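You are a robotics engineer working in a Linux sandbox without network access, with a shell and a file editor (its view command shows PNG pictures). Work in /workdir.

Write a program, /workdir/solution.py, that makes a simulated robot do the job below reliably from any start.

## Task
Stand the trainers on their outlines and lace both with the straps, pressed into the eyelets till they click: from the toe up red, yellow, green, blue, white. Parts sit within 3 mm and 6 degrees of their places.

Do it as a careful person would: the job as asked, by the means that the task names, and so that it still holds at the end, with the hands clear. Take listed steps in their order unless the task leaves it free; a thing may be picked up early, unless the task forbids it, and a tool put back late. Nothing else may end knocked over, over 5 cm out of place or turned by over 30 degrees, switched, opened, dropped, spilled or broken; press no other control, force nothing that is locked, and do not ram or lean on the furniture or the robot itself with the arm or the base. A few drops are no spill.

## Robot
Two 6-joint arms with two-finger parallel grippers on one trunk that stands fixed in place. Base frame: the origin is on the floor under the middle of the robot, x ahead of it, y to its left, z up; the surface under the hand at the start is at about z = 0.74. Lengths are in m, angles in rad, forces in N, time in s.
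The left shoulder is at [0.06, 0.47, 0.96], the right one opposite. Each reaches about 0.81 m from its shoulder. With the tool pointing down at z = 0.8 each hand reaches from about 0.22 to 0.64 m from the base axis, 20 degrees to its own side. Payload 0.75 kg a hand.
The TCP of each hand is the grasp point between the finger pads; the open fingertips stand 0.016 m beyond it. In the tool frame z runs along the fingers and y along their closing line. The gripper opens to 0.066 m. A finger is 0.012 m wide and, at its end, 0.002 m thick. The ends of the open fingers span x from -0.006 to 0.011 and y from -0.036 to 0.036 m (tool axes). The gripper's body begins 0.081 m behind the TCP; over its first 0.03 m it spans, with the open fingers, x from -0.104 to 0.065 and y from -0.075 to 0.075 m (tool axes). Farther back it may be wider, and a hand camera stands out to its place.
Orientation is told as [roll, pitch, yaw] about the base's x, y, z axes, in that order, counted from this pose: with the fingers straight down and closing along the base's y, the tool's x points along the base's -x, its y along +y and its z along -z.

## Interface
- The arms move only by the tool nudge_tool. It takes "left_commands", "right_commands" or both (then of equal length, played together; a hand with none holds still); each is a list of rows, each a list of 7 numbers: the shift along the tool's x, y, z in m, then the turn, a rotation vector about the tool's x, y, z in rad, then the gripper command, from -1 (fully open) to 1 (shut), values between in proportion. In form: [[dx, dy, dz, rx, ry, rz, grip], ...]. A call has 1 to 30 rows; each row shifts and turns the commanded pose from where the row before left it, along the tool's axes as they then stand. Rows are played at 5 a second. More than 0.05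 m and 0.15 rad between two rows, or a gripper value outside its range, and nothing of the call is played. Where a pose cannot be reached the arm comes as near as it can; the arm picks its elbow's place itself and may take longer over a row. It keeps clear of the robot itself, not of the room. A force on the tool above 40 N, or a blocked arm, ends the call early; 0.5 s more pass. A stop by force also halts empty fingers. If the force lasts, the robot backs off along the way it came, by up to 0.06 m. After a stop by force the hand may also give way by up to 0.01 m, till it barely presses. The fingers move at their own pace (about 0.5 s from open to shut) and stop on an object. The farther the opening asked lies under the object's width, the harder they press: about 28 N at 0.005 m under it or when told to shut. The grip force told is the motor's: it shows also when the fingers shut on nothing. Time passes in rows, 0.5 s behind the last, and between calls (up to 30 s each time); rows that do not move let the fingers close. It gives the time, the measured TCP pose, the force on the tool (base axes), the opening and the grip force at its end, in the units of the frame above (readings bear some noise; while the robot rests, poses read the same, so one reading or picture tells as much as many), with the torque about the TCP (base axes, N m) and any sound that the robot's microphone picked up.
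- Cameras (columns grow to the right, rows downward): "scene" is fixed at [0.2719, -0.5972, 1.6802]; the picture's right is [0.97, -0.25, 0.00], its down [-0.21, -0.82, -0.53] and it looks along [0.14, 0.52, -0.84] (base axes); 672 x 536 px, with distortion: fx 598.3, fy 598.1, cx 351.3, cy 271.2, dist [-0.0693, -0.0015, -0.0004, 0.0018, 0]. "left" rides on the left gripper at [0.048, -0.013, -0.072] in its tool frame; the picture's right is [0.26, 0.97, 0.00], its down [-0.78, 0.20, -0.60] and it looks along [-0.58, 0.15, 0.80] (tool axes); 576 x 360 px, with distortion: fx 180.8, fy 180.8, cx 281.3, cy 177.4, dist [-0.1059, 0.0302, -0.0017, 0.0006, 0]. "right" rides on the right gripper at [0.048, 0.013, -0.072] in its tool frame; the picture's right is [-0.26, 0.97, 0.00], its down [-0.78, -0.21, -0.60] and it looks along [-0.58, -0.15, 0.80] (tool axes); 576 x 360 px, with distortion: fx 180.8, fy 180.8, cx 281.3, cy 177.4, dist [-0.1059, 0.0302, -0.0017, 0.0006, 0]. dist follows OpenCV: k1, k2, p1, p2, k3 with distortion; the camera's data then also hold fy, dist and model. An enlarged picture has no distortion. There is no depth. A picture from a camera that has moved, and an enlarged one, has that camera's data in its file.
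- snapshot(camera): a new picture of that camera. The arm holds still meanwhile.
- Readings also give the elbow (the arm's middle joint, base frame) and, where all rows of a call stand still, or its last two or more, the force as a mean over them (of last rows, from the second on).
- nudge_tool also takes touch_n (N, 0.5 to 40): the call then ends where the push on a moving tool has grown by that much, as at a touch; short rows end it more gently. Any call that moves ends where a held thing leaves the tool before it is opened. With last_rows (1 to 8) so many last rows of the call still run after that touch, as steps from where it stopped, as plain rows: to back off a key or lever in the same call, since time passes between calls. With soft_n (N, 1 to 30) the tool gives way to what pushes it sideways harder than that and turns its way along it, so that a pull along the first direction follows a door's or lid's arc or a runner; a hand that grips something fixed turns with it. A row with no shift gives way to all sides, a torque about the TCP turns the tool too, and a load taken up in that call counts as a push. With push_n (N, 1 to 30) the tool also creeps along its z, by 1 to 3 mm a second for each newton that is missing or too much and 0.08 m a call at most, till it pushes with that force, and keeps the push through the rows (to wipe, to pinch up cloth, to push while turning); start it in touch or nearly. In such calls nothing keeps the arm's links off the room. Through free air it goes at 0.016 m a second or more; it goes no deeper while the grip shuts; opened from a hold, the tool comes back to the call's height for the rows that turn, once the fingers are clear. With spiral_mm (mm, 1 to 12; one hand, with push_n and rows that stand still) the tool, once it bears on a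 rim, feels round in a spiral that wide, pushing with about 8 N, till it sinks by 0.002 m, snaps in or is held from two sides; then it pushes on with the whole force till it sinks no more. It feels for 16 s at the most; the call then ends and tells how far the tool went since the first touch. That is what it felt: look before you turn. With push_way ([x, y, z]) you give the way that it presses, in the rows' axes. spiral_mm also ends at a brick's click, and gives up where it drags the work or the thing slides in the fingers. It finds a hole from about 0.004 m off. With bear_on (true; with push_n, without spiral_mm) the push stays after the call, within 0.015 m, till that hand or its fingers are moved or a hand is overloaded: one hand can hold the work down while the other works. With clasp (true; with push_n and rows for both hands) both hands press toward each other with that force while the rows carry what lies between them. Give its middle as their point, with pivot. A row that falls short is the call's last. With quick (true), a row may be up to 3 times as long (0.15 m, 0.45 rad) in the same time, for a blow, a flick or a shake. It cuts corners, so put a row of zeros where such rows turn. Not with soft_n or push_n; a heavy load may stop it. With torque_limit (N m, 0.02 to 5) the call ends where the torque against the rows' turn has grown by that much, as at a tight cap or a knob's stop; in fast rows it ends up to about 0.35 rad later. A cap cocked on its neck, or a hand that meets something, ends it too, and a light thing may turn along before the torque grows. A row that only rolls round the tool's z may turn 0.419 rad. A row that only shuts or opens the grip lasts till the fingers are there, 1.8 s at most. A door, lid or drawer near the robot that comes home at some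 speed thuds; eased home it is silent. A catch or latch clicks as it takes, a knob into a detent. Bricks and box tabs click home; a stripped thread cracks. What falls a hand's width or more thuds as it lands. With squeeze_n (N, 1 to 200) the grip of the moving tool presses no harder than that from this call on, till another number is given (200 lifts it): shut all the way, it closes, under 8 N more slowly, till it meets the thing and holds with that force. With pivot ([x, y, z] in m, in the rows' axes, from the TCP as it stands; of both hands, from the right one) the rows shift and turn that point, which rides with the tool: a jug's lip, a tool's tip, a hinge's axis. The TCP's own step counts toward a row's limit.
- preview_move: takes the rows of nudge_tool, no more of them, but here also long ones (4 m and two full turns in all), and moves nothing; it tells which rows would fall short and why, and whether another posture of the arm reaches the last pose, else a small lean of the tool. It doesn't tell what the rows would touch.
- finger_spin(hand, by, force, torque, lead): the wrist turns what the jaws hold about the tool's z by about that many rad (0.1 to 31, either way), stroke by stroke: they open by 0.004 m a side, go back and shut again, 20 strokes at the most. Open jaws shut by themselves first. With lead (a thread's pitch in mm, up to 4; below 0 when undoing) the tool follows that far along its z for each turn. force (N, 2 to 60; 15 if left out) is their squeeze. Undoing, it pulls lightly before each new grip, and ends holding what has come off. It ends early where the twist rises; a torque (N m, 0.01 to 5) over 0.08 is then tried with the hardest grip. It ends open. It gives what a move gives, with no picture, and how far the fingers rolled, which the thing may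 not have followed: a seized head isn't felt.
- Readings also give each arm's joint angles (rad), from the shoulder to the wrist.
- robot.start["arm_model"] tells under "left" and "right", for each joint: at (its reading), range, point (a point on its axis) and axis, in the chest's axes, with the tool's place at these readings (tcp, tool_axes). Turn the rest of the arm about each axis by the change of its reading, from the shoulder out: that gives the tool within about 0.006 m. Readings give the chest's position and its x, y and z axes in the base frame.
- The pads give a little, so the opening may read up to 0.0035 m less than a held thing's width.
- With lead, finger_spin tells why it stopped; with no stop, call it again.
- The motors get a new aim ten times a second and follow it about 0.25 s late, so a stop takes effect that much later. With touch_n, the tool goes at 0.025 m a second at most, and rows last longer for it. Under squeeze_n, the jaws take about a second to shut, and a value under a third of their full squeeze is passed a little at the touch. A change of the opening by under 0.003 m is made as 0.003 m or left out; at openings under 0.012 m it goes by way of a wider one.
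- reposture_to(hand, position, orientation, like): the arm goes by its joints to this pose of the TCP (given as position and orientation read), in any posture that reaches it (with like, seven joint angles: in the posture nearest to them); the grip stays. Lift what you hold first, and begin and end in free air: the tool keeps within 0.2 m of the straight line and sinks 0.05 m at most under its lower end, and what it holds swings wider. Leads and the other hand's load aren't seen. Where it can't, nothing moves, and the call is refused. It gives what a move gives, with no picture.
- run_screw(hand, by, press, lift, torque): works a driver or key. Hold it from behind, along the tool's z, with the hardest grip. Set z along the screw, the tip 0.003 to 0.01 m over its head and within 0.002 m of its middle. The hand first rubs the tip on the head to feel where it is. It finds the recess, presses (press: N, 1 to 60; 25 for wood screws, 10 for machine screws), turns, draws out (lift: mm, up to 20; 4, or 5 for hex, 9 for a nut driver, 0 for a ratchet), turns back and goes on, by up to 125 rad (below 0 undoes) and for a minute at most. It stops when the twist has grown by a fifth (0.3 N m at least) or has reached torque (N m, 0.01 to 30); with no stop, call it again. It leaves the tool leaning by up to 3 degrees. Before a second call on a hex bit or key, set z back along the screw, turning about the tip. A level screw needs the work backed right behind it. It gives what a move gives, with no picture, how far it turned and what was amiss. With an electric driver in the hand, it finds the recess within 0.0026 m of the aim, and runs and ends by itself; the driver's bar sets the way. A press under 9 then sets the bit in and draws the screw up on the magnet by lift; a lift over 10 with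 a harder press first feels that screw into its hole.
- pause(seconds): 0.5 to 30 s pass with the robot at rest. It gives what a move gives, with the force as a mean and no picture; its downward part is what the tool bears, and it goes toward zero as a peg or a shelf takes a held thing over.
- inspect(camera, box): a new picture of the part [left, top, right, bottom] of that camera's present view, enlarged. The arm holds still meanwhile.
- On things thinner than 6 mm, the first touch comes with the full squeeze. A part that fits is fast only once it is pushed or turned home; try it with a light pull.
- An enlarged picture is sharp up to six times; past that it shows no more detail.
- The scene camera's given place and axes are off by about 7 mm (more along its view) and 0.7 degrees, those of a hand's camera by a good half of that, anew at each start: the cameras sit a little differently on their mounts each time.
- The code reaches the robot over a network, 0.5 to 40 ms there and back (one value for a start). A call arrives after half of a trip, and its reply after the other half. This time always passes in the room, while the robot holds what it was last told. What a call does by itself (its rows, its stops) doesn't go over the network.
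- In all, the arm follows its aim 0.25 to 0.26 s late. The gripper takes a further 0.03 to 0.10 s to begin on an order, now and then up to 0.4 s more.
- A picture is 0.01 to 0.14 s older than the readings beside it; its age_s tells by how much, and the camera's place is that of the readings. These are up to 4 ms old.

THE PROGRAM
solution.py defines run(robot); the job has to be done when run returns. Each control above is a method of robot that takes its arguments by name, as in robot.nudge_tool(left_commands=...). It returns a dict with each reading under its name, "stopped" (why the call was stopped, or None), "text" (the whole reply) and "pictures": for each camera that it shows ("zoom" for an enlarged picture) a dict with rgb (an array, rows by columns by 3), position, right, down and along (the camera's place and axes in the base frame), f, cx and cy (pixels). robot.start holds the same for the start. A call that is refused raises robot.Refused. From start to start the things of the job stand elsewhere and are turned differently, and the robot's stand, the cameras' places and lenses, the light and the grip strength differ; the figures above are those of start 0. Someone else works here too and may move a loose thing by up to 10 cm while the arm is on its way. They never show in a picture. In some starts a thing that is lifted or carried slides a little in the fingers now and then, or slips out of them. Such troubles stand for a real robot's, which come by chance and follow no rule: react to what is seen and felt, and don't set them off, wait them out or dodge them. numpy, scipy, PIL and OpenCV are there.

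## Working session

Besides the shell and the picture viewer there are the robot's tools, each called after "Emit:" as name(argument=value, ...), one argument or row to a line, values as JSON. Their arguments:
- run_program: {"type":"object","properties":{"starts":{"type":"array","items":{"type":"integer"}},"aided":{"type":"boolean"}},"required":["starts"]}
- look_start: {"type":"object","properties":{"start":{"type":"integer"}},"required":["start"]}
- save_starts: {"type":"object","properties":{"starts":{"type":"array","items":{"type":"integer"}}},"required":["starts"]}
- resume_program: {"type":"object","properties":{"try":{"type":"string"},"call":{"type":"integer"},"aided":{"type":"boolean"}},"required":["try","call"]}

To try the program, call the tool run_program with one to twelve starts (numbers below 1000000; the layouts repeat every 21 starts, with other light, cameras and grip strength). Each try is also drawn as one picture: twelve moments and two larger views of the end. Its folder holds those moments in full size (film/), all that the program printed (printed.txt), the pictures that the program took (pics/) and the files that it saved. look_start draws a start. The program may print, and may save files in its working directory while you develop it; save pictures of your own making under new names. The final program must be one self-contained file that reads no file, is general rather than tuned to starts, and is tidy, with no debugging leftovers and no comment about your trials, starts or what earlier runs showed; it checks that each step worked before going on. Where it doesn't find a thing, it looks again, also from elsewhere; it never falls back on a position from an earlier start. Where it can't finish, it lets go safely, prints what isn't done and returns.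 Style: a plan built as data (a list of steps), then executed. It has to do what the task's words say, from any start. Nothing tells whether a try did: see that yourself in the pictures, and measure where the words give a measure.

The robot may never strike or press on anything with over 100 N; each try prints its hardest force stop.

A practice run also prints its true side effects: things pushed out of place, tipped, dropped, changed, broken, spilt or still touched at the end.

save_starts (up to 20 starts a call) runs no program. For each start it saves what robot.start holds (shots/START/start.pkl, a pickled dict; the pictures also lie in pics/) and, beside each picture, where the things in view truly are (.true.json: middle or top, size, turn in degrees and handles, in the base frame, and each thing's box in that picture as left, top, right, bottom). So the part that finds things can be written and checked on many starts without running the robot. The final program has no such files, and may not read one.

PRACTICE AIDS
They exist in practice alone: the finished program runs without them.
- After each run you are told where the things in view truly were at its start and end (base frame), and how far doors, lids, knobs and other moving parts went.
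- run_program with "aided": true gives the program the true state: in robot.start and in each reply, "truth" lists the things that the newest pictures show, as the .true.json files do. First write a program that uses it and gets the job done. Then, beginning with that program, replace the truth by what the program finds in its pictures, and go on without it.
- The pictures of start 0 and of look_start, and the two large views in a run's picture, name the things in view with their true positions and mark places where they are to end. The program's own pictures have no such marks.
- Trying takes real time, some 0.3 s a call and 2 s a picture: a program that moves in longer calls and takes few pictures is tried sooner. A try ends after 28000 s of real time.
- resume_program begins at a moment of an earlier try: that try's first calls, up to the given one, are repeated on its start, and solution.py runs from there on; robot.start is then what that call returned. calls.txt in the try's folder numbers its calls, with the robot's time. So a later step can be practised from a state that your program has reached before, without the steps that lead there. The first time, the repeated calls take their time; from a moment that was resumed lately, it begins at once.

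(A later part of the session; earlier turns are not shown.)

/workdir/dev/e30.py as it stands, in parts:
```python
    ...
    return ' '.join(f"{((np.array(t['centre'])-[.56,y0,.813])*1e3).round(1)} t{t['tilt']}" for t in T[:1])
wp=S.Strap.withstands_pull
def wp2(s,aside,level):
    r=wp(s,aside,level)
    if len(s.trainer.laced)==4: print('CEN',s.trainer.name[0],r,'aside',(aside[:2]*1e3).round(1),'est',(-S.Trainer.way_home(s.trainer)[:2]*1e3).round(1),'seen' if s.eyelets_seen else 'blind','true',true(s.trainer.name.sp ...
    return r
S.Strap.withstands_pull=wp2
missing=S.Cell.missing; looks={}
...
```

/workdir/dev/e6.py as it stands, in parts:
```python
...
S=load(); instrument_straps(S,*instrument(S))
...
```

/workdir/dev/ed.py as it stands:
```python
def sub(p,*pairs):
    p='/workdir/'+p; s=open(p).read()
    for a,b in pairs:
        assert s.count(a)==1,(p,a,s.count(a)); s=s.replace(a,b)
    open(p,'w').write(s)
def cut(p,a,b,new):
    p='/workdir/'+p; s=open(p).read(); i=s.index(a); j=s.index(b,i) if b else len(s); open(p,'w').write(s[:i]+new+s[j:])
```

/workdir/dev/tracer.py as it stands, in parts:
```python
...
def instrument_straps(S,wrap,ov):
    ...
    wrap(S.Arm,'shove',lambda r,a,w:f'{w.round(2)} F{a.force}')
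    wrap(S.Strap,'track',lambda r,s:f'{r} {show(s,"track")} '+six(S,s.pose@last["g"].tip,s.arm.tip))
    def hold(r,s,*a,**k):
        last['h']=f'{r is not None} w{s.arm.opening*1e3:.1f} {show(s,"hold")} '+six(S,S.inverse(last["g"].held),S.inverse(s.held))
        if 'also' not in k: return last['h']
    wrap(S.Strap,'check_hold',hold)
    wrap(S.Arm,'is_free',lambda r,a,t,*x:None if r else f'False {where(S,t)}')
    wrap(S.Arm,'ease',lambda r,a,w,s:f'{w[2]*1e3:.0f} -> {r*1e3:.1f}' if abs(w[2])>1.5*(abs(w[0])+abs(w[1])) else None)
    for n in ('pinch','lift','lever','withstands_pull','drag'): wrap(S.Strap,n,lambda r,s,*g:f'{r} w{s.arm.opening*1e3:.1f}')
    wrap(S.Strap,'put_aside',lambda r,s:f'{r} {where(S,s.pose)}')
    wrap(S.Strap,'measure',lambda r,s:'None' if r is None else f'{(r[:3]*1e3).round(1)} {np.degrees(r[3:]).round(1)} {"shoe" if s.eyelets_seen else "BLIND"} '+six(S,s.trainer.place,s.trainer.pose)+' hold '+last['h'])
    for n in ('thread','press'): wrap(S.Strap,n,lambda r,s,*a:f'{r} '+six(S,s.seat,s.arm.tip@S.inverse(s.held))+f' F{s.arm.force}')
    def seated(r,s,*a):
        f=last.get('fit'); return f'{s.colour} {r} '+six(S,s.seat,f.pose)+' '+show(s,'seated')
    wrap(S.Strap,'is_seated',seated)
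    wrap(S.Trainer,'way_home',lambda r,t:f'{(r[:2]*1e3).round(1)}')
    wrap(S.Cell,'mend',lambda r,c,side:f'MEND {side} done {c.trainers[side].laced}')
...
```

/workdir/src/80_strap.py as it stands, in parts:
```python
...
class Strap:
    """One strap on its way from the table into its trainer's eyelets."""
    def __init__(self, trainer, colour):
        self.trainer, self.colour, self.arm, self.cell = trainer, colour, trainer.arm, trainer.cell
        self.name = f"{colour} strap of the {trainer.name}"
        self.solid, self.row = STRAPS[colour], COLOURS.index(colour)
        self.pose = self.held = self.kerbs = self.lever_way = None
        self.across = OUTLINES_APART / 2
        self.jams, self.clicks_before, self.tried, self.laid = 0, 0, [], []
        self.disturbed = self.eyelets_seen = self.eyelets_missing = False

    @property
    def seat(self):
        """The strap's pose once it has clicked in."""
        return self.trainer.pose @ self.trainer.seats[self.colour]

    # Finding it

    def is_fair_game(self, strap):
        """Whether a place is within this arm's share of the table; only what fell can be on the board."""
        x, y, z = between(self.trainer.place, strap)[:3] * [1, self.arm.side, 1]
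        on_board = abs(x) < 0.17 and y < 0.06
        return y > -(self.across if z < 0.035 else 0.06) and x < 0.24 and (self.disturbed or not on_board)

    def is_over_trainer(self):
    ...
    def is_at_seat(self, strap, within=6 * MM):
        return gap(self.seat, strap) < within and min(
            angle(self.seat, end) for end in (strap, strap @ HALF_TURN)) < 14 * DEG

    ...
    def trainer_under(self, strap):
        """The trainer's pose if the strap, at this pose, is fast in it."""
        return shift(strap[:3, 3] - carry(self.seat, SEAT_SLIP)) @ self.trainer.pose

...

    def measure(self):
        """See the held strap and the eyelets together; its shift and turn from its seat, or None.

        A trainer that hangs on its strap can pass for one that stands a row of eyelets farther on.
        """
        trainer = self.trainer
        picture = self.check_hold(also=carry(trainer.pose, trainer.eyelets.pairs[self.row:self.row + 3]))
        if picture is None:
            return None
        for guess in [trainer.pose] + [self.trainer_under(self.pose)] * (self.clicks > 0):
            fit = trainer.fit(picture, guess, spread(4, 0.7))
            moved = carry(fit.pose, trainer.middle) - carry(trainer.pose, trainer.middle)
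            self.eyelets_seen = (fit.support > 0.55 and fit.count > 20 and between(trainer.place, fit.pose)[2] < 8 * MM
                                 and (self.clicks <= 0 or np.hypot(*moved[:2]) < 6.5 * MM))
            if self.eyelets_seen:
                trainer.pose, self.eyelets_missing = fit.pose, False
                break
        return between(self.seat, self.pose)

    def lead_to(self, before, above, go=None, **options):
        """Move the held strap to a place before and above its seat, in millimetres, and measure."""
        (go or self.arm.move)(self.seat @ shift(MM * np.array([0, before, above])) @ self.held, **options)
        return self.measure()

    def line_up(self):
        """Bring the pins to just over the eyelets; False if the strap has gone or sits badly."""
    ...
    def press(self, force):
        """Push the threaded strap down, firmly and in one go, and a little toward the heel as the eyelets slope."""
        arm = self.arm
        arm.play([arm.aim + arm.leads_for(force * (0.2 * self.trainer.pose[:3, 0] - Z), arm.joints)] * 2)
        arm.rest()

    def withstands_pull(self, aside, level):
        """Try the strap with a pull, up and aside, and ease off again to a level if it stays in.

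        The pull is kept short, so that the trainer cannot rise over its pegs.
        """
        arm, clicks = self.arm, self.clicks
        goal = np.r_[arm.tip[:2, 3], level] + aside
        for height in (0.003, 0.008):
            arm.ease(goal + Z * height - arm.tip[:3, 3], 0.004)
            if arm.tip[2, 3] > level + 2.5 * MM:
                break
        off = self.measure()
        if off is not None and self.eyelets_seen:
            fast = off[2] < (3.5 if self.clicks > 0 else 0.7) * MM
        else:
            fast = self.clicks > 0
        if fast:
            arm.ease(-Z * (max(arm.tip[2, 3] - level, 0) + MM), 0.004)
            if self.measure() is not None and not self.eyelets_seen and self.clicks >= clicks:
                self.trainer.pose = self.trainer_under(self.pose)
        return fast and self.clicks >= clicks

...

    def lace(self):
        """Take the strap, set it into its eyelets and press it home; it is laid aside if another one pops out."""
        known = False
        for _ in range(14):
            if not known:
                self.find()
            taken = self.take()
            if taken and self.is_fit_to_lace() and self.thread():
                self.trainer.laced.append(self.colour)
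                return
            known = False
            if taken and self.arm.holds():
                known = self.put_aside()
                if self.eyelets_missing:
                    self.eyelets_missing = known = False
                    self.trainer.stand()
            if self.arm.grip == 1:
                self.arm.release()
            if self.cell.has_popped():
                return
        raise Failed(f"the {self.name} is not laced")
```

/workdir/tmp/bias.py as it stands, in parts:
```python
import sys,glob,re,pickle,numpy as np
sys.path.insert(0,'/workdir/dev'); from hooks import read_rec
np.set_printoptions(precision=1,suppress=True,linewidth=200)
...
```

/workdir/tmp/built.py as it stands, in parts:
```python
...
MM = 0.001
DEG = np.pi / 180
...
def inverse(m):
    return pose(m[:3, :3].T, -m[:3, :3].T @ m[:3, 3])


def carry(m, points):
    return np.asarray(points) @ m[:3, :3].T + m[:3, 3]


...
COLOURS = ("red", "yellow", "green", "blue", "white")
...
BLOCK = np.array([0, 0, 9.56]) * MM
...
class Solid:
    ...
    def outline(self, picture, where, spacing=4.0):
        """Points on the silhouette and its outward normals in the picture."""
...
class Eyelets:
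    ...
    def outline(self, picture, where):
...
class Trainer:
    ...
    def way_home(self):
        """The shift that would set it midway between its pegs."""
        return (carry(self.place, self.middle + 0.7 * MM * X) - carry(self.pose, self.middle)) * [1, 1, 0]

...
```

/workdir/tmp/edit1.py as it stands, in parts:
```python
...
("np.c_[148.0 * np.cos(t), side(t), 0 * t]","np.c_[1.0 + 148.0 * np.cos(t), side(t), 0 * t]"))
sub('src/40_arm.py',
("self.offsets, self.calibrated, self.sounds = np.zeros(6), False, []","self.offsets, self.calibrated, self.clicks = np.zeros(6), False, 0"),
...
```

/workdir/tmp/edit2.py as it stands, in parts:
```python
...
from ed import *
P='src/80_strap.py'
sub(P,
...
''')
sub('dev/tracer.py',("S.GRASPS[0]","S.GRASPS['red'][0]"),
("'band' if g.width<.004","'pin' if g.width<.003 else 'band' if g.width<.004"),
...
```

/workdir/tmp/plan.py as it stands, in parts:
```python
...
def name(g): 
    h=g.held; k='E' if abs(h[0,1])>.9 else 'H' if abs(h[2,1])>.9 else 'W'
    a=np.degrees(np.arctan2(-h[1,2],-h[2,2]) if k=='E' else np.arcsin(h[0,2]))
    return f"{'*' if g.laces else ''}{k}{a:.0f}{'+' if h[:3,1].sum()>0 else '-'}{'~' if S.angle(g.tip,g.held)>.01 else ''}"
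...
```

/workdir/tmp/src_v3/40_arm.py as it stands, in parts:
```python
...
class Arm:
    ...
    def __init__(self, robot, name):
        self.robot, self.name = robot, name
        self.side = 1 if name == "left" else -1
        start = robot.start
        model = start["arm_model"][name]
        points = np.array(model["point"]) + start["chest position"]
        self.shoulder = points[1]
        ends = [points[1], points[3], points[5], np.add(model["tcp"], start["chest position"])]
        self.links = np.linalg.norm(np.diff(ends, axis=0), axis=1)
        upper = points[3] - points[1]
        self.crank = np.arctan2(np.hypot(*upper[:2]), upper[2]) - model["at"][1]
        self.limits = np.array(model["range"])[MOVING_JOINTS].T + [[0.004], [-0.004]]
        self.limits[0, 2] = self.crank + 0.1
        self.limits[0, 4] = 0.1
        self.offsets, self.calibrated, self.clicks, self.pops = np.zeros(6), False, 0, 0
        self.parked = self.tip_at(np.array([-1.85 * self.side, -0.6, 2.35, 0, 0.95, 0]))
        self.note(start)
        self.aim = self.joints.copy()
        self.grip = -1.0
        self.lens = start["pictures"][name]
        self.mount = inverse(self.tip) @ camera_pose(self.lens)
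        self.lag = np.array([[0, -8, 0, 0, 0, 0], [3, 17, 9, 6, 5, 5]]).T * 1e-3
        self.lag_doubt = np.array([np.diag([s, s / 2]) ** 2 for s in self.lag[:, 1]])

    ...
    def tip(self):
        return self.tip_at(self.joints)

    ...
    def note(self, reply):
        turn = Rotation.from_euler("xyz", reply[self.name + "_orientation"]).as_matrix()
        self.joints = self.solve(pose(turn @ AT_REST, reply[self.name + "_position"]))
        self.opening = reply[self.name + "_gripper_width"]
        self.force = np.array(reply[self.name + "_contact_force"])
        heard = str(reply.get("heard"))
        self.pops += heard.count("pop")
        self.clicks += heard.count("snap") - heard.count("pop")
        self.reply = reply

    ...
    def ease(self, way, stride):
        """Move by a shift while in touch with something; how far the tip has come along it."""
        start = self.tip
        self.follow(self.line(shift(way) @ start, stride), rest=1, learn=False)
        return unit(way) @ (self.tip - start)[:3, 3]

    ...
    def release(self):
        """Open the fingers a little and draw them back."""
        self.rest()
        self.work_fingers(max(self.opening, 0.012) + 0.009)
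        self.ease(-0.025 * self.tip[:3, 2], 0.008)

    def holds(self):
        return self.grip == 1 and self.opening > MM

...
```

```bash
cd /workdir; cp -r src tmp/src_pre101; cat > tmp/edit101.py <<'EOF'
import sys; sys.path.insert(0,'/workdir/dev')
from ed import *
sub('src/40_arm.py',
("""        self.offsets, self.calibrated, self.clicks, self.pops = np.zeros(6), False, 0, 0
""","""        self.offsets, self.calibrated = np.zeros(6), False
        self.snaps = self.pops = self.clicks = 0
"""),
("""        self.pops += heard.count("pop")
        self.clicks += heard.count("snap") - heard.count("pop")
""","""        snaps, pops = heard.count("snap"), heard.count("pop")
        self.snaps, self.pops, self.clicks = self.snaps + snaps, self.pops + pops, self.clicks + snaps - pops
"""))
sub('src/80_strap.py',
("""        self.jams, self.clicks_before, self.tried, self.laid = 0, 0, [], []
        self.disturbed = self.eyelets_seen = self.eyelets_missing = False
""","""        self.jams, self.tried, self.laid = 0, [], []
        self.snaps_before = self.pops_before = 0
        self.disturbed = self.found_seated = self.eyelets_seen = self.eyelets_missing = False
"""),
("""    def measure(self):
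        \"\"\"See the held strap and the eyelets together;""","""    def is_barely_held(self):
        \"\"\"Whether the block has slid out to the very ends of the fingers.\"\"\"
        return self.arm.holds() and carry(inverse(self.held), BLOCK)[2] > 5.3 * MM

    def has_clicked(self):
        return self.arm.snaps > self.snaps_before

    def has_heard_pop(self):
        return self.arm.pops > self.pops_before

    def measure(self):
        \"\"\"See the held strap and the eyelets together;"""),
("""[self.trainer_under(self.pose)] * (self.clicks > 0):""","""[self.trainer_under(self.pose)] * (self.found_seated or self.has_clicked()):"""),
("""and (self.clicks <= 0 or np.hypot(*moved[:2]) < 6.5 * MM))""","""and (self.eyelets_missing or np.hypot(*moved[:2]) < 6.5 * MM))"""),
("""    @property
    def clicks(self):
        \"\"\"1 once this strap has clicked in, -1 if another one has popped out instead.\"\"\"
        return self.arm.clicks - self.clicks_before

""",""))
cut('src/80_strap.py','    def withstands_pull','    def lace(self)','''    def pull(self, level, aside):
        """Pull the strap up from a level, and aside; not so far that the trainer could rise over its pegs."""
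        arm = self.arm
        goal = np.r_[arm.tip[:2, 3], level] + aside
        for height in (0.003, 0.008):
            arm.ease(goal + Z * height - arm.tip[:3, 3], 0.004)
            if arm.tip[2, 3] > level + 2.5 * MM:
                break

    def ease_off(self, level):
        """Lower the pulled strap to a level again; False if it has left the fingers or a pop was heard."""
        self.arm.ease(-Z * (max(self.arm.tip[2, 3] - level, 0) + MM), 0.004)
        if self.measure() is None or self.has_heard_pop():
            return False
        if not self.eyelets_seen:
            self.trainer.pose = self.trainer_under(self.pose)
        return True

    def secure(self):
        """Try the pressed strap with a pull and let go; False, with the strap drawn out, if it is loose.

        One that has clicked is never drawn out, as it might take the trainer along.
        The last strap also serves to draw the trainer into the middle of its outline.
        """
        trainer, aside, level = self.trainer, np.zeros(3), self.arm.tip[2, 3]
        self.pull(level, aside)
        off = self.measure()
        stays = off[2] < 3 * MM if off is not None and self.eyelets_seen else self.found_seated
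        if not (stays or self.has_clicked()):
            self.arm.ease(Z * 0.008, 0.004)
            return False
        tolerances = np.linspace(1, 1.8, 6) * MM if len(trainer.laced) == len(COLOURS) - 1 else []
        for tolerance in (*tolerances, np.inf):
            if not self.ease_off(level) or np.linalg.norm(trainer.way_home()) < tolerance:
                break
            aside = 0.7 * aside + trainer.way_home()
            self.pull(level, aside)
        self.arm.release()
        return True

    def thread(self):
        """Lower the pins into the eyelets and press the strap home; False if that did not work.

        A strap that is about to slip out is left standing in the eyelets, to be taken anew.
        """
        arm = self.arm
        self.snaps_before, self.pops_before, self.found_seated = arm.snaps, arm.pops, self.is_at_seat(self.pose)
        if self.found_seated:
            self.press(24)
            if self.secure():
                return True
        self.pops_before, self.found_seated, self.eyelets_missing = arm.pops, False, True
        if self.lead_to(12, 26, arm.travel) is None:
            return False
        for force in (20, 22, 24, 24, 28):
            if not self.line_up() or self.has_heard_pop():
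                if self.is_barely_held() and not self.eyelets_missing:
                    self.lead_to(0, 2, stride=0.004, learn=False)
                    arm.release()
                return False
            if self.eyelets_seen:
                self.snaps_before = arm.snaps
            off = self.lead_to(0, -1.5, stride=0.003, learn=False)
            if off is None:
                return False
            threaded = np.hypot(*off[:2]) < 2.6 * MM and off[2] < 4 * MM and abs(off[3]) < 8 * DEG
            self.press(force if threaded else 0)
            if self.secure():
                return True
        return False

''')
sub('dev/tracer.py',("('pinch','lift','lever','withstands_pull','drag')","('pinch','lift','lever','ease_off','secure','drag')"))
sub('dev/e30.py',("""wp=S.Strap.withstands_pull
def wp2(s,aside,level):
    r=wp(s,aside,level)
    if len(s.trainer.laced)==4: print('CEN',s.trainer.name[0],r,'aside',(aside[:2]*1e3).round(1),""","""wp=S.Strap.ease_off
def wp2(s,level):
    r=wp(s,level)
    if len(s.trainer.laced)==4: print('CEN',s.trainer.name[0],r,"""),("S.Strap.withstands_pull=wp2","S.Strap.ease_off=wp2"))
EOF
python3 tmp/edit101.py; python3 tmp/build.py; grep -n "clicks" src/*.py; sed -n 1,30p dev/hooks.py; grep -n "def load" -A8 dev/*.py | head -30
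```

```text
maybe unused: []
lines 2218 long []
io: ['print(', 'print(', 'print(']
src/40_arm.py:34:        self.snaps = self.pops = self.clicks = 0
src/40_arm.py:89:        self.snaps, self.pops, self.clicks = self.snaps + snaps, self.pops + pops, self.clicks + snaps - pops
src/90_main.py:66:        return sum(trainer.arm.clicks - len(trainer.laced) for trainer in self.trainers.values()) < 0
src/90_main.py:95:                    trainer.arm.clicks = len(trainer.laced)
"""development hooks: save pictures with overlays, log moves"""
import sys,glob,types,pickle,time,cv2,numpy as np
np.set_printoptions(precision=4,suppress=True,linewidth=200)
def load(upto='99'):
    m=types.ModuleType('S'); sys.modules['S']=m
    src=''.join(open(f).read() for f in sorted(glob.glob(__import__('os').environ.get('SRC','/workdir/src')+'/*.py')) if f.split('/')[-1][:2]<=upto)
    exec(compile(src,'/workdir/tmp/built.py','exec'),m.__dict__)
    try: open('/workdir/tmp/built.py','w').write(src)
    except OSError: pass
    return m
N=[0]
def overlay(S,pic,items,name,save=True):
    im=pic.rgb[...,::-1].copy()
    for shape,where in items:
        P,n=shape.outline(pic,where)
        uv=pic.project(S.carry(where,P))
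        for u in uv[pic.shows(uv)]: cv2.circle(im,tuple((u*8).astype(int)),5,(255,0,255),-1,cv2.LINE_AA,3)
    N[0]+=1
    if save: cv2.imwrite(f'o{N[0]:03d}_{name}.jpg',im,[1,90])
    return im
def six(S,a,b):
    d=S.between(a,b); return f'{(d[:3]*1e3).round(1)} {np.degrees(d[3:]).round(1)}'
def truthT(S,t,flip=1):
    R=S.rot(S.Z*np.radians(t['yaw']))@(S.rot(S.X*flip*np.pi/2) if t['tilt']>45 else np.eye(3))
    return S.pose(R,np.array(t['centre'])-R@[0,0,.0032])
class Rec:
    """records every call; optionally replays the first n calls of an earlier record"""
    def __init__(s,robot,replay=None,n=0):
        s.robot=robot; s.out=open('rec.pkl','wb'); s.k=0; s.n=n; s.Refused=getattr(robot,'Refused',Exception)
        s.old=read_rec(replay) if replay else None
dev/hooks.py:4:def load(upto='99'):
dev/hooks.py-5-    m=types.ModuleType('S'); sys.modules['S']=m
dev/hooks.py-6-    src=''.join(open(f).read() for f in sorted(glob.glob(__import__('os').environ.get('SRC','/workdir/src')+'/*.py')) if f.split('/')[-1][:2]<=upto)
dev/hooks.py-7-    exec(compile(src,'/workdir/tmp/built.py','exec'),m.__dict__)
dev/hooks.py-8-    try: open('/workdir/tmp/built.py','w').write(src)
dev/hooks.py-9-    except OSError: pass
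dev/hooks.py-10-    return m
dev/hooks.py-11-N=[0]
dev/hooks.py-12-def overlay(S,pic,items,name,save=True):
--
dev/lib.py:50:def loadpic(path):
dev/lib.py-51-    import json
dev/lib.py-52-    p=json.load(open(path[:-4]+'.json')); p['rgb']=cv2.imread(path)[...,::-1].copy(); return p
dev/lib.py-53-
dev/lib.py-54-def Rz(a): c,s=np.cos(a),np.sin(a); return np.array([[c,-s,0],[s,c,0],[0,0,1.]])
dev/lib.py-55-def Ry(a): c,s=np.cos(a),np.sin(a); return np.array([[c,0,s],[0,1.,0],[-s,0,c]])
dev/lib.py-56-def Rx(a): c,s=np.cos(a),np.sin(a); return np.array([[1.,0,0],[0,c,-s],[0,s,c]])
dev/lib.py-57-LO=np.array([-3.05,-1.815,0.3,-3.05,-1.83,-3.05]); HI=np.array([3.05,1.22,3.1,3.05,2.199,3.05])
dev/lib.py-58-L1,L2,L3,A0=0.3059,0.3,0.2,0.1974
```

```bash
cd /workdir; cp solution.py tmp/solution_v4_candidate.py; printf "import sys; sys.path.insert(0,'/workdir/dev'); import e30\ndef run(robot): e30.run(robot)\n" > solution.py; python3 -c "
import sys; sys.path.insert(0,'/workdir/dev'); import e30; print('ok')"
```

```text
ok
```

Emit:
run_program(
  starts=[205,214,217,219,220,221,222,223,224,225],
  aided=true,
)

```text
start 205: the program ran to its end; ended at 1216 s after 1518 calls; force stops 1, the hardest at 40 N; side effects: none; picture: runs/101_start205/film.png
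truly, at the start (base frame, m): washed left trainer middle [0.595, -0.239, 0.801], turned 94.0 degrees; washed right trainer middle [0.583, 0.176, 0.801], turned 85.0 degrees; red lace strap middle [0.28, -0.306, 0.744], turned 10.0 degrees; yellow lace strap middle [0.378, -0.243, 0.744], turned 39.0 degrees; green lace strap middle [0.445, -0.363, 0.757], turned -90.0 degrees; blue lace strap middle [0.361, -0.411, 0.744], turned -87.0 degrees; white lace strap middle [0.689, -0.345, 0.744], turned -17.0 degrees; red lace strap middle [0.302, 0.028, 0.744], turned 139.0 degrees; yellow lace strap middle [0.646, 0.35, 0.744], turned -135.0 degrees; green lace strap middle [0.605, 0.303, 0.757], turned -90.0 degrees; blue lace strap middle [0.628, 0.43, 0.744], turned -36.0 degrees; white lace strap middle [0.382, 0.134, 0.744], turned -102.0 degrees; tongue of the washed left trainer middle [0.597, -0.241, 0.828], turned to -0.0 degrees (shut 0.0, open 50.0); tongue of the washed right trainer middle [0.585, 0.177, 0.828], turned to -0.0 degrees (shut 0.0, open 50.0); pleated air filter middle [0.435, -0.53, 0.75], turned -90.0 degrees; cartridge cap middle [0.6, -0.457, 0.753], turned -90.0 degrees
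truly, at the end (base frame, m): washed left trainer middle [0.604, -0.21, 0.818], turned -110.0 degrees; washed right trainer middle [0.561, 0.039, 0.813], turned 90.0 degrees; red lace strap middle [0.634, -0.229, 0.839], turned -111.0 degrees; yellow lace strap middle [0.618, -0.226, 0.847], turned -112.0 degrees; green lace strap middle [0.602, -0.224, 0.856], turned -111.0 degrees; blue lace strap middle [0.585, -0.222, 0.864], turned -111.0 degrees; white lace strap middle [0.57, -0.219, 0.872], turned -110.0 degrees; red lace strap middle [0.526, 0.04, 0.836], turned 90.0 degrees; yellow lace strap middle [0.543, 0.041, 0.845], turned 90.0 degrees; green lace strap middle [0.559, 0.041, 0.854], turned -90.0 degrees; blue lace strap middle [0.575, 0.041, 0.863], turned 90.0 degrees; white lace strap middle [0.591, 0.041, 0.87], turned 91.0 degrees
truly, parts that move: tongue of the washed left trainer turns from 0 (shut) to 50 (open) degrees: -0 at the start, -0 to -0 on the way, -0 at the end; tongue of the washed right trainer turns from 0 (shut) to 50 (open) degrees: -0 at the start, -0 to -0 on the way, -0 at the end

start 214: the program ran to its end; ended at 913 s after 867 calls; force stops 3, the hardest at 40 N; side effects: none; picture: runs/101_start214/film.png
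truly, at the start (base frame, m): washed left trainer middle [0.56, -0.246, 0.801], turned 90.0 degrees; washed right trainer middle [0.573, 0.187, 0.801], turned 93.0 degrees; red lace strap middle [0.427, -0.386, 0.757], turned -22.0 degrees; yellow lace strap middle [0.282, -0.165, 0.744], turned 78.0 degrees; green lace strap middle [0.282, -0.275, 0.744], turned 24.0 degrees; blue lace strap middle [0.723, -0.373, 0.744], turned 47.0 degrees; white lace strap middle [0.41, -0.334, 0.744], turned 51.0 degrees; red lace strap middle [0.339, 0.174, 0.744], turned 175.0 degrees; yellow lace strap middle [0.363, 0.299, 0.744], turned 125.0 degrees; green lace strap middle [0.605, 0.303, 0.757], turned -90.0 degrees; white lace strap middle [0.621, 0.401, 0.744], turned -100.0 degrees; tongue of the washed left trainer middle [0.562, -0.248, 0.828], turned to -0.0 degrees (shut 0.0, open 50.0); pleated air filter middle [0.435, -0.53, 0.75], turned -90.0 degrees; cartridge cap middle [0.6, -0.457, 0.753], turned -90.0 degrees; filter grille middle [0.518, -0.53, 0.747], turned -90.0 degrees; shoe nozzle middle [0.613, -0.534, 0.774], turned -110.0 degrees
truly, at the end (base frame, m): washed left trainer middle [0.562, -0.097, 0.813], turned 91.0 degrees; washed right trainer middle [0.559, 0.038, 0.813], turned 91.0 degrees; red lace strap middle [0.528, -0.099, 0.836], turned 90.0 degrees; yellow lace strap middle [0.544, -0.099, 0.845], turned 90.0 degrees; green lace strap middle [0.56, -0.099, 0.854], turned 90.0 degrees; blue lace strap middle [0.576, -0.099, 0.863], turned 91.0 degrees; white lace strap middle [0.592, -0.099, 0.87], turned 91.0 degrees; red lace strap middle [0.525, 0.039, 0.836], turned 91.0 degrees; yellow lace strap middle [0.541, 0.039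, 0.845], turned 92.0 degrees; green lace strap middle [0.557, 0.04, 0.854], turned -88.0 degrees; blue lace strap middle [0.573, 0.04, 0.863], turned 91.0 degrees; white lace strap middle [0.589, 0.04, 0.87], turned 92.0 degrees
truly, parts that move: tongue of the washed left trainer turns from 0 (shut) to 50 (open) degrees: -0 at the start, -0 to -0 on the way, -0 at the end; tongue of the washed right trainer turns from 0 (shut) to 50 (open) degrees: -0 at the start, -0 to -0 on the way, -0 at the end

start 217: the program ran to its end; ended at 865 s after 843 calls; force stops 3, the hardest at 40 N; side effects: none; picture: runs/101_start217/film.png
truly, at the start (base frame, m): washed left trainer middle [0.571, -0.2, 0.801], turned 90.0 degrees; washed right trainer middle [0.593, 0.212, 0.801], turned 88.0 degrees; red lace strap middle [0.353, -0.072, 0.744], turned -177.0 degrees; yellow lace strap middle [0.363, -0.224, 0.744], turned -50.0 degrees; green lace strap middle [0.263, -0.179, 0.744], turned -9.0 degrees; blue lace strap middle [0.248, -0.293, 0.744], turned -173.0 degrees; white lace strap middle [0.485, -0.313, 0.757], turned -90.0 degrees; red lace strap middle [0.289, 0.396, 0.744], turned 164.0 degrees; yellow lace strap middle [0.625, 0.467, 0.744], turned 6.0 degrees; blue lace strap middle [0.339, 0.117, 0.744], turned 165.0 degrees; white lace strap middle [0.525, 0.353, 0.757], turned -90.0 degrees; tongue of the washed left trainer middle [0.573, -0.202, 0.828], turned to -0.0 degrees (shut 0.0, open 50.0); pleated air filter middle [0.435, -0.48, 0.75], turned -90.0 degrees; cartridge cap middle [0.6, -0.407, 0.753], turned -90.0 degrees; tongue of the washed right trainer middle [0.595, 0.214, 0.828], turned to -0.0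 degrees (shut 0.0, open 50.0); filter grille middle [0.518, -0.48, 0.747], turned -90.0 degrees
truly, at the end (base frame, m): washed left trainer middle [0.558, -0.046, 0.813], turned 90.0 degrees; washed right trainer middle [0.559, 0.089, 0.813], turned 90.0 degrees; red lace strap middle [0.524, -0.047, 0.836], turned -91.0 degrees; yellow lace strap middle [0.54, -0.048, 0.845], turned 88.0 degrees; green lace strap middle [0.556, -0.048, 0.854], turned 88.0 degrees; blue lace strap middle [0.572, -0.048, 0.863], turned 89.0 degrees; white lace strap middle [0.588, -0.048, 0.87], turned -90.0 degrees; red lace strap middle [0.525, 0.09, 0.836], turned 91.0 degrees; yellow lace strap middle [0.541, 0.091, 0.845], turned 90.0 degrees; green lace strap middle [0.557, 0.091, 0.854], turned 90.0 degrees; blue lace strap middle [0.573, 0.091, 0.863], turned 91.0 degrees; white lace strap middle [0.589, 0.091, 0.87], turned 91.0 degrees
truly, parts that move: tongue of the washed left trainer turns from 0 (shut) to 50 (open) degrees: -0 at the start, -0 to -0 on the way, -0 at the end; tongue of the washed right trainer turns from 0 (shut) to 50 (open) degrees: -0 at the start, -0 to -0 on the way, -0 at the end

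start 219: the program ran to its end; ended at 942 s after 979 calls; force stops 3, the hardest at 40 N; side effects: none; picture: runs/101_start219/film.png
truly, at the start (base frame, m): washed left trainer middle [0.578, -0.243, 0.801], turned 91.0 degrees; washed right trainer middle [0.484, 0.175, 0.801], turned 91.0 degrees; red lace strap middle [0.356, -0.37, 0.744], turned -39.0 degrees; yellow lace strap middle [0.605, -0.363, 0.757], turned -90.0 degrees; green lace strap middle [0.412, -0.403, 0.744], turned -94.0 degrees; blue lace strap middle [0.565, -0.363, 0.757], turned -90.0 degrees; white lace strap middle [0.323, -0.008, 0.744], turned 71.0 degrees; red lace strap middle [0.407, 0.289, 0.744], turned 72.0 degrees; yellow lace strap middle [0.527, 0.359, 0.744], turned -11.0 degrees; green lace strap middle [0.681, 0.212, 0.744], turned -147.0 degrees; white lace strap middle [0.302, 0.303, 0.744], turned 51.0 degrees; tongue of the washed right trainer middle [0.486, 0.176, 0.828], turned to -0.0 degrees (shut 0.0, open 50.0); tongue of the washed left trainer middle [0.58, -0.245, 0.828], turned to -0.0 degrees (shut 0.0, open 50.0); pleated air filter middle [0.435, -0.53, 0.75], turned -90.0 degrees; cartridge cap middle [0.6, -0.457, 0.753], turned -90.0 degrees; filter grille middle [0.518, -0.53, 0.747], turned -90.0 degrees
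truly, at the end (base frame, m): washed left trainer middle [0.562, -0.096, 0.813], turned 89.0 degrees; washed right trainer middle [0.559, 0.038, 0.813], turned 90.0 degrees; red lace strap middle [0.528, -0.097, 0.836], turned -90.0 degrees; yellow lace strap middle [0.544, -0.098, 0.845], turned -91.0 degrees; green lace strap middle [0.56, -0.098, 0.854], turned 88.0 degrees; blue lace strap middle [0.576, -0.098, 0.863], turned -92.0 degrees; white lace strap middle [0.592, -0.098, 0.87], turned 87.0 degrees; red lace strap middle [0.525, 0.04, 0.836], turned 91.0 degrees; yellow lace strap middle [0.541, 0.04, 0.845], turned 91.0 degrees; green lace strap middle [0.557, 0.04, 0.854], turned 90.0 degrees; blue lace strap middle [0.573, 0.04, 0.863], turned 90.0 degrees; white lace strap middle [0.589, 0.041, 0.87], turned 91.0 degrees
truly, parts that move: tongue of the washed right trainer turns from 0 (shut) to 50 (open) degrees: -0 at the start, -0 to -0 on the way, -0 at the end; tongue of the washed left trainer turns from 0 (shut) to 50 (open) degrees: -0 at the start, -0 to -0 on the way, -0 at the end

start 220: the program ran to its end; ended at 800 s after 780 calls; force stops 6, the hardest at 40 N; side effects: none; picture: runs/101_start220/film.png
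truly, at the start (base frame, m): washed left trainer middle [0.601, -0.229, 0.801], turned 87.0 degrees; washed right trainer middle [0.564, 0.162, 0.801], turned 86.0 degrees; red lace strap middle [0.28, -0.135, 0.744], turned 88.0 degrees; yellow lace strap middle [0.281, -0.341, 0.744], turned -105.0 degrees; green lace strap middle [0.726, -0.369, 0.744], turned 77.0 degrees; blue lace strap middle [0.565, -0.363, 0.757], turned -90.0 degrees; white lace strap middle [0.485, -0.363, 0.757], turned -90.0 degrees; red lace strap middle [0.314, 0.329, 0.744], turned 154.0 degrees; yellow lace strap middle [0.284, 0.189, 0.744], turned 77.0 degrees; green lace strap middle [0.618, 0.358, 0.744], turned -175.0 degrees; blue lace strap middle [0.351, 0.027, 0.744], turned -124.0 degrees; white lace strap middle [0.525, 0.303, 0.757], turned -90.0 degrees; tongue of the washed left trainer middle [0.603, -0.231, 0.828], turned to -0.0 degrees (shut 0.0, open 50.0); tongue of the washed right trainer middle [0.566, 0.163, 0.828], turned to -0.0 degrees (shut 0.0, open 50.0); cartridge cap middle [0.6, -0.457, 0.753], turned -90.0 degrees; pleated air filter middle [0.435, -0.53, 0.75], turned -90.0 degrees
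truly, at the end (base frame, m): washed left trainer middle [0.561, -0.096, 0.813], turned 90.0 degrees; washed right trainer middle [0.559, 0.038, 0.813], turned 91.0 degrees; red lace strap middle [0.527, -0.097, 0.836], turned 89.0 degrees; yellow lace strap middle [0.543, -0.098, 0.845], turned 89.0 degrees; green lace strap middle [0.559, -0.098, 0.854], turned 89.0 degrees; blue lace strap middle [0.575, -0.098, 0.863], turned -91.0 degrees; white lace strap middle [0.591, -0.098, 0.87], turned -91.0 degrees; red lace strap middle [0.524, 0.039, 0.836], turned 92.0 degrees; yellow lace strap middle [0.54, 0.039, 0.845], turned 92.0 degrees; green lace strap middle [0.556, 0.04, 0.854], turned 91.0 degrees; blue lace strap middle [0.572, 0.04, 0.863], turned 92.0 degrees; white lace strap middle [0.588, 0.04, 0.87], turned 91.0 degrees
truly, parts that move: tongue of the washed left trainer turns from 0 (shut) to 50 (open) degrees: -0 at the start, -0 to -0 on the way, -0 at the end; tongue of the washed right trainer turns from 0 (shut) to 50 (open) degrees: -0 at the start, -0 to -0 on the way, -0 at the end

start 221: the program ran to its end; ended at 731 s after 713 calls; force stops 2, the hardest at 40 N; side effects: none; picture: runs/101_start221/film.png
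truly, at the start (base frame, m): washed left trainer middle [0.554, -0.229, 0.801], turned 94.0 degrees; washed right trainer middle [0.573, 0.173, 0.801], turned 90.0 degrees; red lace strap middle [0.345, -0.16, 0.744], turned 77.0 degrees; yellow lace strap middle [0.353, -0.24, 0.744], turned -59.0 degrees; green lace strap middle [0.445, -0.363, 0.757], turned -90.0 degrees; blue lace strap middle [0.699, -0.344, 0.744], turned 26.0 degrees; white lace strap middle [0.285, -0.25, 0.744], turned 90.0 degrees; red lace strap middle [0.632, 0.397, 0.744], turned -28.0 degrees; yellow lace strap middle [0.3, 0.312, 0.744], turned -1.0 degrees; green lace strap middle [0.72, 0.305, 0.744], turned 90.0 degrees; blue lace strap middle [0.247, 0.183, 0.744], turned 60.0 degrees; white lace strap middle [0.525, 0.303, 0.757], turned -90.0 degrees; tongue of the washed left trainer middle [0.555, -0.231, 0.828], turned to -0.0 degrees (shut 0.0, open 50.0); tongue of the washed right trainer middle [0.575, 0.174, 0.828], turned to -0.0 degrees (shut 0.0, open 50.0); pleated air filter middle [0.435, -0.53, 0.75], turned -90.0 degrees
truly, at the end (base frame, m): washed left trainer middle [0.56, -0.097, 0.813], turned 90.0 degrees; washed right trainer middle [0.56, 0.038, 0.813], turned 91.0 degrees; red lace strap middle [0.525, -0.099, 0.836], turned 89.0 degrees; yellow lace strap middle [0.541, -0.099, 0.845], turned 88.0 degrees; green lace strap middle [0.557, -0.099, 0.854], turned 89.0 degrees; blue lace strap middle [0.573, -0.099, 0.863], turned 89.0 degrees; white lace strap middle [0.589, -0.099, 0.87], turned 90.0 degrees; red lace strap middle [0.526, 0.039, 0.836], turned 90.0 degrees; yellow lace strap middle [0.542, 0.04, 0.845], turned 91.0 degrees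; green lace strap middle [0.558, 0.04, 0.854], turned 91.0 degrees; blue lace strap middle [0.574, 0.04, 0.863], turned 91.0 degrees; white lace strap middle [0.59, 0.041, 0.87], turned 91.0 degrees
truly, parts that move: tongue of the washed left trainer turns from 0 (shut) to 50 (open) degrees: -0 at the start, -0 to -0 on the way, -0 at the end; tongue of the washed right trainer turns from 0 (shut) to 50 (open) degrees: -0 at the start, -0 to -0 on the way, -0 at the end

start 222: the program ran to its end; ended at 573 s after 595 calls; force stops 2, the hardest at 40 N; side effects: none; picture: runs/101_start222/film.png
truly, at the start (base frame, m): washed left trainer middle [0.445, -0.228, 0.801], turned 89.0 degrees; washed right trainer middle [0.596, 0.17, 0.801], turned 88.0 degrees; red lace strap middle [0.667, -0.349, 0.744], turned -110.0 degrees; yellow lace strap middle [0.328, -0.353, 0.744], turned 84.0 degrees; green lace strap middle [0.322, -0.022, 0.744], turned 117.0 degrees; blue lace strap middle [0.573, -0.32, 0.757], turned -23.0 degrees; white lace strap middle [0.681, -0.203, 0.744], turned -100.0 degrees; red lace strap middle [0.565, 0.303, 0.757], turned -90.0 degrees; yellow lace strap middle [0.697, 0.283, 0.744], turned 114.0 degrees; green lace strap middle [0.316, 0.133, 0.744], turned 74.0 degrees; blue lace strap middle [0.485, 0.303, 0.757], turned -90.0 degrees; tongue of the washed left trainer middle [0.447, -0.23, 0.828], turned to -0.0 degrees (shut 0.0, open 50.0); tongue of the washed right trainer middle [0.597, 0.171, 0.828], turned to -0.0 degrees (shut 0.0, open 50.0); pleated air filter middle [0.435, -0.53, 0.75], turned -90.0 degrees; filter grille middle [0.518, -0.53, 0.747], turned -90.0 degrees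; cartridge cap middle [0.6, -0.457, 0.753], turned -90.0 degrees
truly, at the end (base frame, m): washed left trainer middle [0.558, -0.098, 0.813], turned 89.0 degrees; washed right trainer middle [0.559, 0.037, 0.813], turned 91.0 degrees; red lace strap middle [0.524, -0.099, 0.836], turned 88.0 degrees; yellow lace strap middle [0.54, -0.1, 0.845], turned 89.0 degrees; green lace strap middle [0.556, -0.1, 0.854], turned 88.0 degrees; blue lace strap middle [0.512, -0.313, 0.755], turned -58.0 degrees; white lace strap middle [0.681, -0.203, 0.744], turned -100.0 degrees; red lace strap middle [0.524, 0.038, 0.836], turned -90.0 degrees; yellow lace strap middle [0.541, 0.039, 0.845], turned 91.0 degrees; green lace strap middle [0.557, 0.039, 0.854], turned 91.0 degrees; blue lace strap middle [0.485, 0.303, 0.757], turned -90.0 degrees; white lace strap middle [0.602, 0.416, 0.744], turned 37.0 degrees
truly, parts that move: tongue of the washed left trainer turns from 0 (shut) to 50 (open) degrees: -0 at the start, -0 to -0 on the way, -0 at the end; tongue of the washed right trainer turns from 0 (shut) to 50 (open) degrees: -0 at the start, -0 to -0 on the way, -0 at the end

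start 223: the program ran to its end; ended at 790 s after 739 calls; force stops 2, the hardest at 40 N; side effects: none; picture: runs/101_start223/film.png
truly, at the start (base frame, m): washed left trainer middle [0.49, -0.237, 0.801], turned 92.0 degrees; washed right trainer middle [0.577, 0.185, 0.801], turned 91.0 degrees; red lace strap middle [0.71, -0.379, 0.744], turned 106.0 degrees; yellow lace strap middle [0.694, -0.251, 0.744], turned 13.0 degrees; green lace strap middle [0.445, -0.363, 0.757], turned -90.0 degrees; blue lace strap middle [0.268, -0.323, 0.744], turned 149.0 degrees; white lace strap middle [0.363, -0.42, 0.744], turned -26.0 degrees; yellow lace strap middle [0.34, 0.289, 0.744], turned -122.0 degrees; green lace strap middle [0.613, 0.414, 0.744], turned 143.0 degrees; blue lace strap middle [0.343, 0.122, 0.744], turned -135.0 degrees; white lace strap middle [0.5, 0.349, 0.755], turned -30.0 degrees; tongue of the washed left trainer middle [0.492, -0.239, 0.828], turned to -0.0 degrees (shut 0.0, open 50.0); tongue of the washed right trainer middle [0.579, 0.186, 0.828], turned to -0.0 degrees (shut 0.0, open 50.0); pleated air filter middle [0.435, -0.53, 0.75], turned -90.0 degrees; filter grille middle [0.518, -0.53, 0.747], turned -90.0 degrees; cartridge cap middle [0.6, -0.457, 0.753], turned -90.0 degrees
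truly, at the end (base frame, m): washed left trainer middle [0.562, -0.097, 0.813], turned 89.0 degrees; washed right trainer middle [0.559, 0.038, 0.813], turned 91.0 degrees; red lace strap middle [0.528, -0.097, 0.836], turned 88.0 degrees; yellow lace strap middle [0.544, -0.098, 0.845], turned 88.0 degrees; green lace strap middle [0.56, -0.099, 0.854], turned 89.0 degrees; blue lace strap middle [0.576, -0.099, 0.863], turned 89.0 degrees; white lace strap middle [0.592, -0.099, 0.87], turned 90.0 degrees; red lace strap middle [0.525, 0.039, 0.836], turned 91.0 degrees; yellow lace strap middle [0.541, 0.04, 0.845], turned 91.0 degrees; green lace strap middle [0.557, 0.04, 0.854], turned 91.0 degrees; blue lace strap middle [0.573, 0.04, 0.863], turned 91.0 degrees; white lace strap middle [0.589, 0.04, 0.87], turned -89.0 degrees
truly, parts that move: tongue of the washed left trainer turns from 0 (shut) to 50 (open) degrees: -0 at the start, -0 to -0 on the way, -0 at the end; tongue of the washed right trainer turns from 0 (shut) to 50 (open) degrees: -0 at the start, -0 to -0 on the way, -0 at the end

start 224: the program ran to its end; ended at 1207 s after 1182 calls; force stops 5, the hardest at 40 N; side effects: none; picture: runs/101_start224/film.png
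truly, at the start (base frame, m): washed left trainer middle [0.558, -0.249, 0.801], turned 88.0 degrees; washed right trainer middle [0.586, 0.19, 0.801], turned 91.0 degrees; red lace strap middle [0.525, -0.363, 0.757], turned -90.0 degrees; yellow lace strap middle [0.605, -0.363, 0.757], turned -90.0 degrees; green lace strap middle [0.487, -0.361, 0.758], turned 119.0 degrees; blue lace strap middle [0.69, -0.392, 0.744], turned 66.0 degrees; white lace strap middle [0.334, -0.233, 0.744], turned 56.0 degrees; red lace strap middle [0.64, 0.316, 0.744], turned -55.0 degrees; yellow lace strap middle [0.268, 0.18, 0.744], turned 51.0 degrees; green lace strap middle [0.634, 0.395, 0.744], turned 1.0 degrees; blue lace strap middle [0.332, 0.034, 0.744], turned -90.0 degrees; white lace strap middle [0.525, 0.303, 0.757], turned -90.0 degrees; tongue of the washed right trainer middle [0.588, 0.191, 0.828], turned to -0.0 degrees (shut 0.0, open 50.0); tongue of the washed left trainer middle [0.56, -0.252, 0.828], turned to -0.0 degrees (shut 0.0, open 50.0); blue foam bottle middle [0.53, 0.415, 0.793], turned -90.0 degrees
truly, at the end (base frame, m): washed left trainer middle [0.562, -0.097, 0.813], turned 91.0 degrees; washed right trainer middle [0.56, 0.038, 0.813], turned 91.0 degrees; red lace strap middle [0.528, -0.099, 0.836], turned 90.0 degrees; yellow lace strap middle [0.544, -0.099, 0.845], turned -90.0 degrees; green lace strap middle [0.56, -0.099, 0.854], turned -90.0 degrees; blue lace strap middle [0.576, -0.099, 0.863], turned 91.0 degrees; white lace strap middle [0.592, -0.099, 0.87], turned 90.0 degrees; red lace strap middle [0.526, 0.039, 0.836], turned 90.0 degrees; yellow lace strap middle [0.542, 0.039, 0.845], turned 91.0 degrees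; green lace strap middle [0.558, 0.04, 0.854], turned 91.0 degrees; blue lace strap middle [0.574, 0.04, 0.863], turned 91.0 degrees; white lace strap middle [0.59, 0.04, 0.87], turned -89.0 degrees
truly, parts that move: tongue of the washed right trainer turns from 0 (shut) to 50 (open) degrees: -0 at the start, -0 to -0 on the way, -0 at the end; tongue of the washed left trainer turns from 0 (shut) to 50 (open) degrees: -0 at the start, -0 to -0 on the way, -0 at the end

start 225: the program ran to its end; ended at 726 s after 715 calls; force stops 2, the hardest at 40 N; side effects: none; picture: runs/101_start225/film.png
truly, at the start (base frame, m): washed left trainer middle [0.577, -0.229, 0.801], turned 96.0 degrees; washed right trainer middle [0.562, 0.178, 0.801], turned 90.0 degrees; red lace strap middle [0.754, -0.36, 0.744], turned -131.0 degrees; yellow lace strap middle [0.637, -0.358, 0.744], turned -88.0 degrees; green lace strap middle [0.296, -0.241, 0.744], turned 141.0 degrees; blue lace strap middle [0.565, -0.363, 0.757], turned -90.0 degrees; white lace strap middle [0.485, -0.363, 0.757], turned -90.0 degrees; red lace strap middle [0.593, 0.357, 0.744], turned -172.0 degrees; yellow lace strap middle [0.281, 0.265, 0.744], turned -7.0 degrees; green lace strap middle [0.684, 0.318, 0.744], turned 132.0 degrees; blue lace strap middle [0.319, 0.008, 0.744], turned 13.0 degrees; white lace strap middle [0.296, 0.189, 0.744], turned 130.0 degrees; tongue of the washed left trainer middle [0.579, -0.231, 0.828], turned to -0.0 degrees (shut 0.0, open 50.0); tongue of the washed right trainer middle [0.563, 0.179, 0.828], turned to -0.0 degrees (shut 0.0, open 50.0); pleated air filter middle [0.435, -0.53, 0.75], turned -90.0 degrees
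truly, at the end (base frame, m): washed left trainer middle [0.562, -0.097, 0.813], turned 90.0 degrees; washed right trainer middle [0.559, 0.038, 0.813], turned 91.0 degrees; red lace strap middle [0.528, -0.098, 0.836], turned 89.0 degrees; yellow lace strap middle [0.544, -0.098, 0.845], turned 88.0 degrees; green lace strap middle [0.56, -0.099, 0.854], turned 90.0 degrees; blue lace strap middle [0.576, -0.099, 0.863], turned -90.0 degrees; white lace strap middle [0.592, -0.099, 0.87], turned -91.0 degrees; red lace strap middle [0.525, 0.039, 0.836], turned 92.0 degrees; yellow lace strap middle [0.541, 0.04, 0.845], turned 92.0 degrees; green lace strap middle [0.557, 0.04, 0.854], turned 92.0 degrees; blue lace strap middle [0.573, 0.04, 0.863], turned 91.0 degrees; white lace strap middle [0.589, 0.041, 0.87], turned 92.0 degrees
truly, parts that move: tongue of the washed left trainer turns from 0 (shut) to 50 (open) degrees: -0 at the start, -0 to -0 on the way, -0 at the end; tongue of the washed right trainer turns from 0 (shut) to 50 (open) degrees: -0 at the start, -0 to -0 on the way, -0 at the end
```

```bash
cd /workdir; cp tmp/solution_v3.py solution.py; grep -av '^\s*$' runs/101_start205/printed.txt | grep -an "checkpoint\|FAILED\|CEN\|MEND" | cut -c1-170 | tail -50
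```

```text
3:== checkpoint 1 call 4 t 3.8 calibrate
5:== checkpoint 2 call 18 t 9.9 survey
8:== checkpoint 3 call 35 t 25.0 measure left
19:== checkpoint 4 call 66 t 48.2 stand left
22:== checkpoint 5 call 84 t 67.8 measure right
32:== checkpoint 6 call 117 t 92.6 stand right
33:== checkpoint 7 call 131 t 99.3 survey
70:== checkpoint 8 call 184 t 152.1 lace left red
97:== checkpoint 9 call 221 t 191.2 lace right red
124:== checkpoint 10 call 257 t 230.0 lace left yellow
165:== checkpoint 11 call 319 t 300.5 lace right yellow
192:== checkpoint 12 call 357 t 345.6 lace left green
219:== checkpoint 13 call 394 t 384.6 lace right green
257:== checkpoint 14 call 451 t 448.0 lace left blue
302:== checkpoint 15 call 517 t 526.7 lace right blue
336:CEN l True est [-1.8 -1.8] seen true [-2.  -2.3  1. ] t0
344:CEN l True est [-1.  -0.4] seen true [-1.  -0.3  0. ] t0
348:== checkpoint 16 call 575 t 593.8 lace left white
372:CEN r True est [-2.2  0.7] seen true [-2.  -0.3  0. ] t0
380:CEN r True est [-2.1  0.7] seen true [-2.   0.7  0. ] t0
388:CEN r True est [0.3 0.8] seen true [0.  0.7 0. ] t0
392:== checkpoint 17 call 619 t 644.1 lace right white
400:CEN l LOOK [] est [-0.9 -0.5] true [-1.  -0.3  0. ] t0
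979:ATTEMPT FAILED the white strap of the left trainer was not found
980:STEP FAILED ('centre', 'left') the white strap of the left trainer was not found
```

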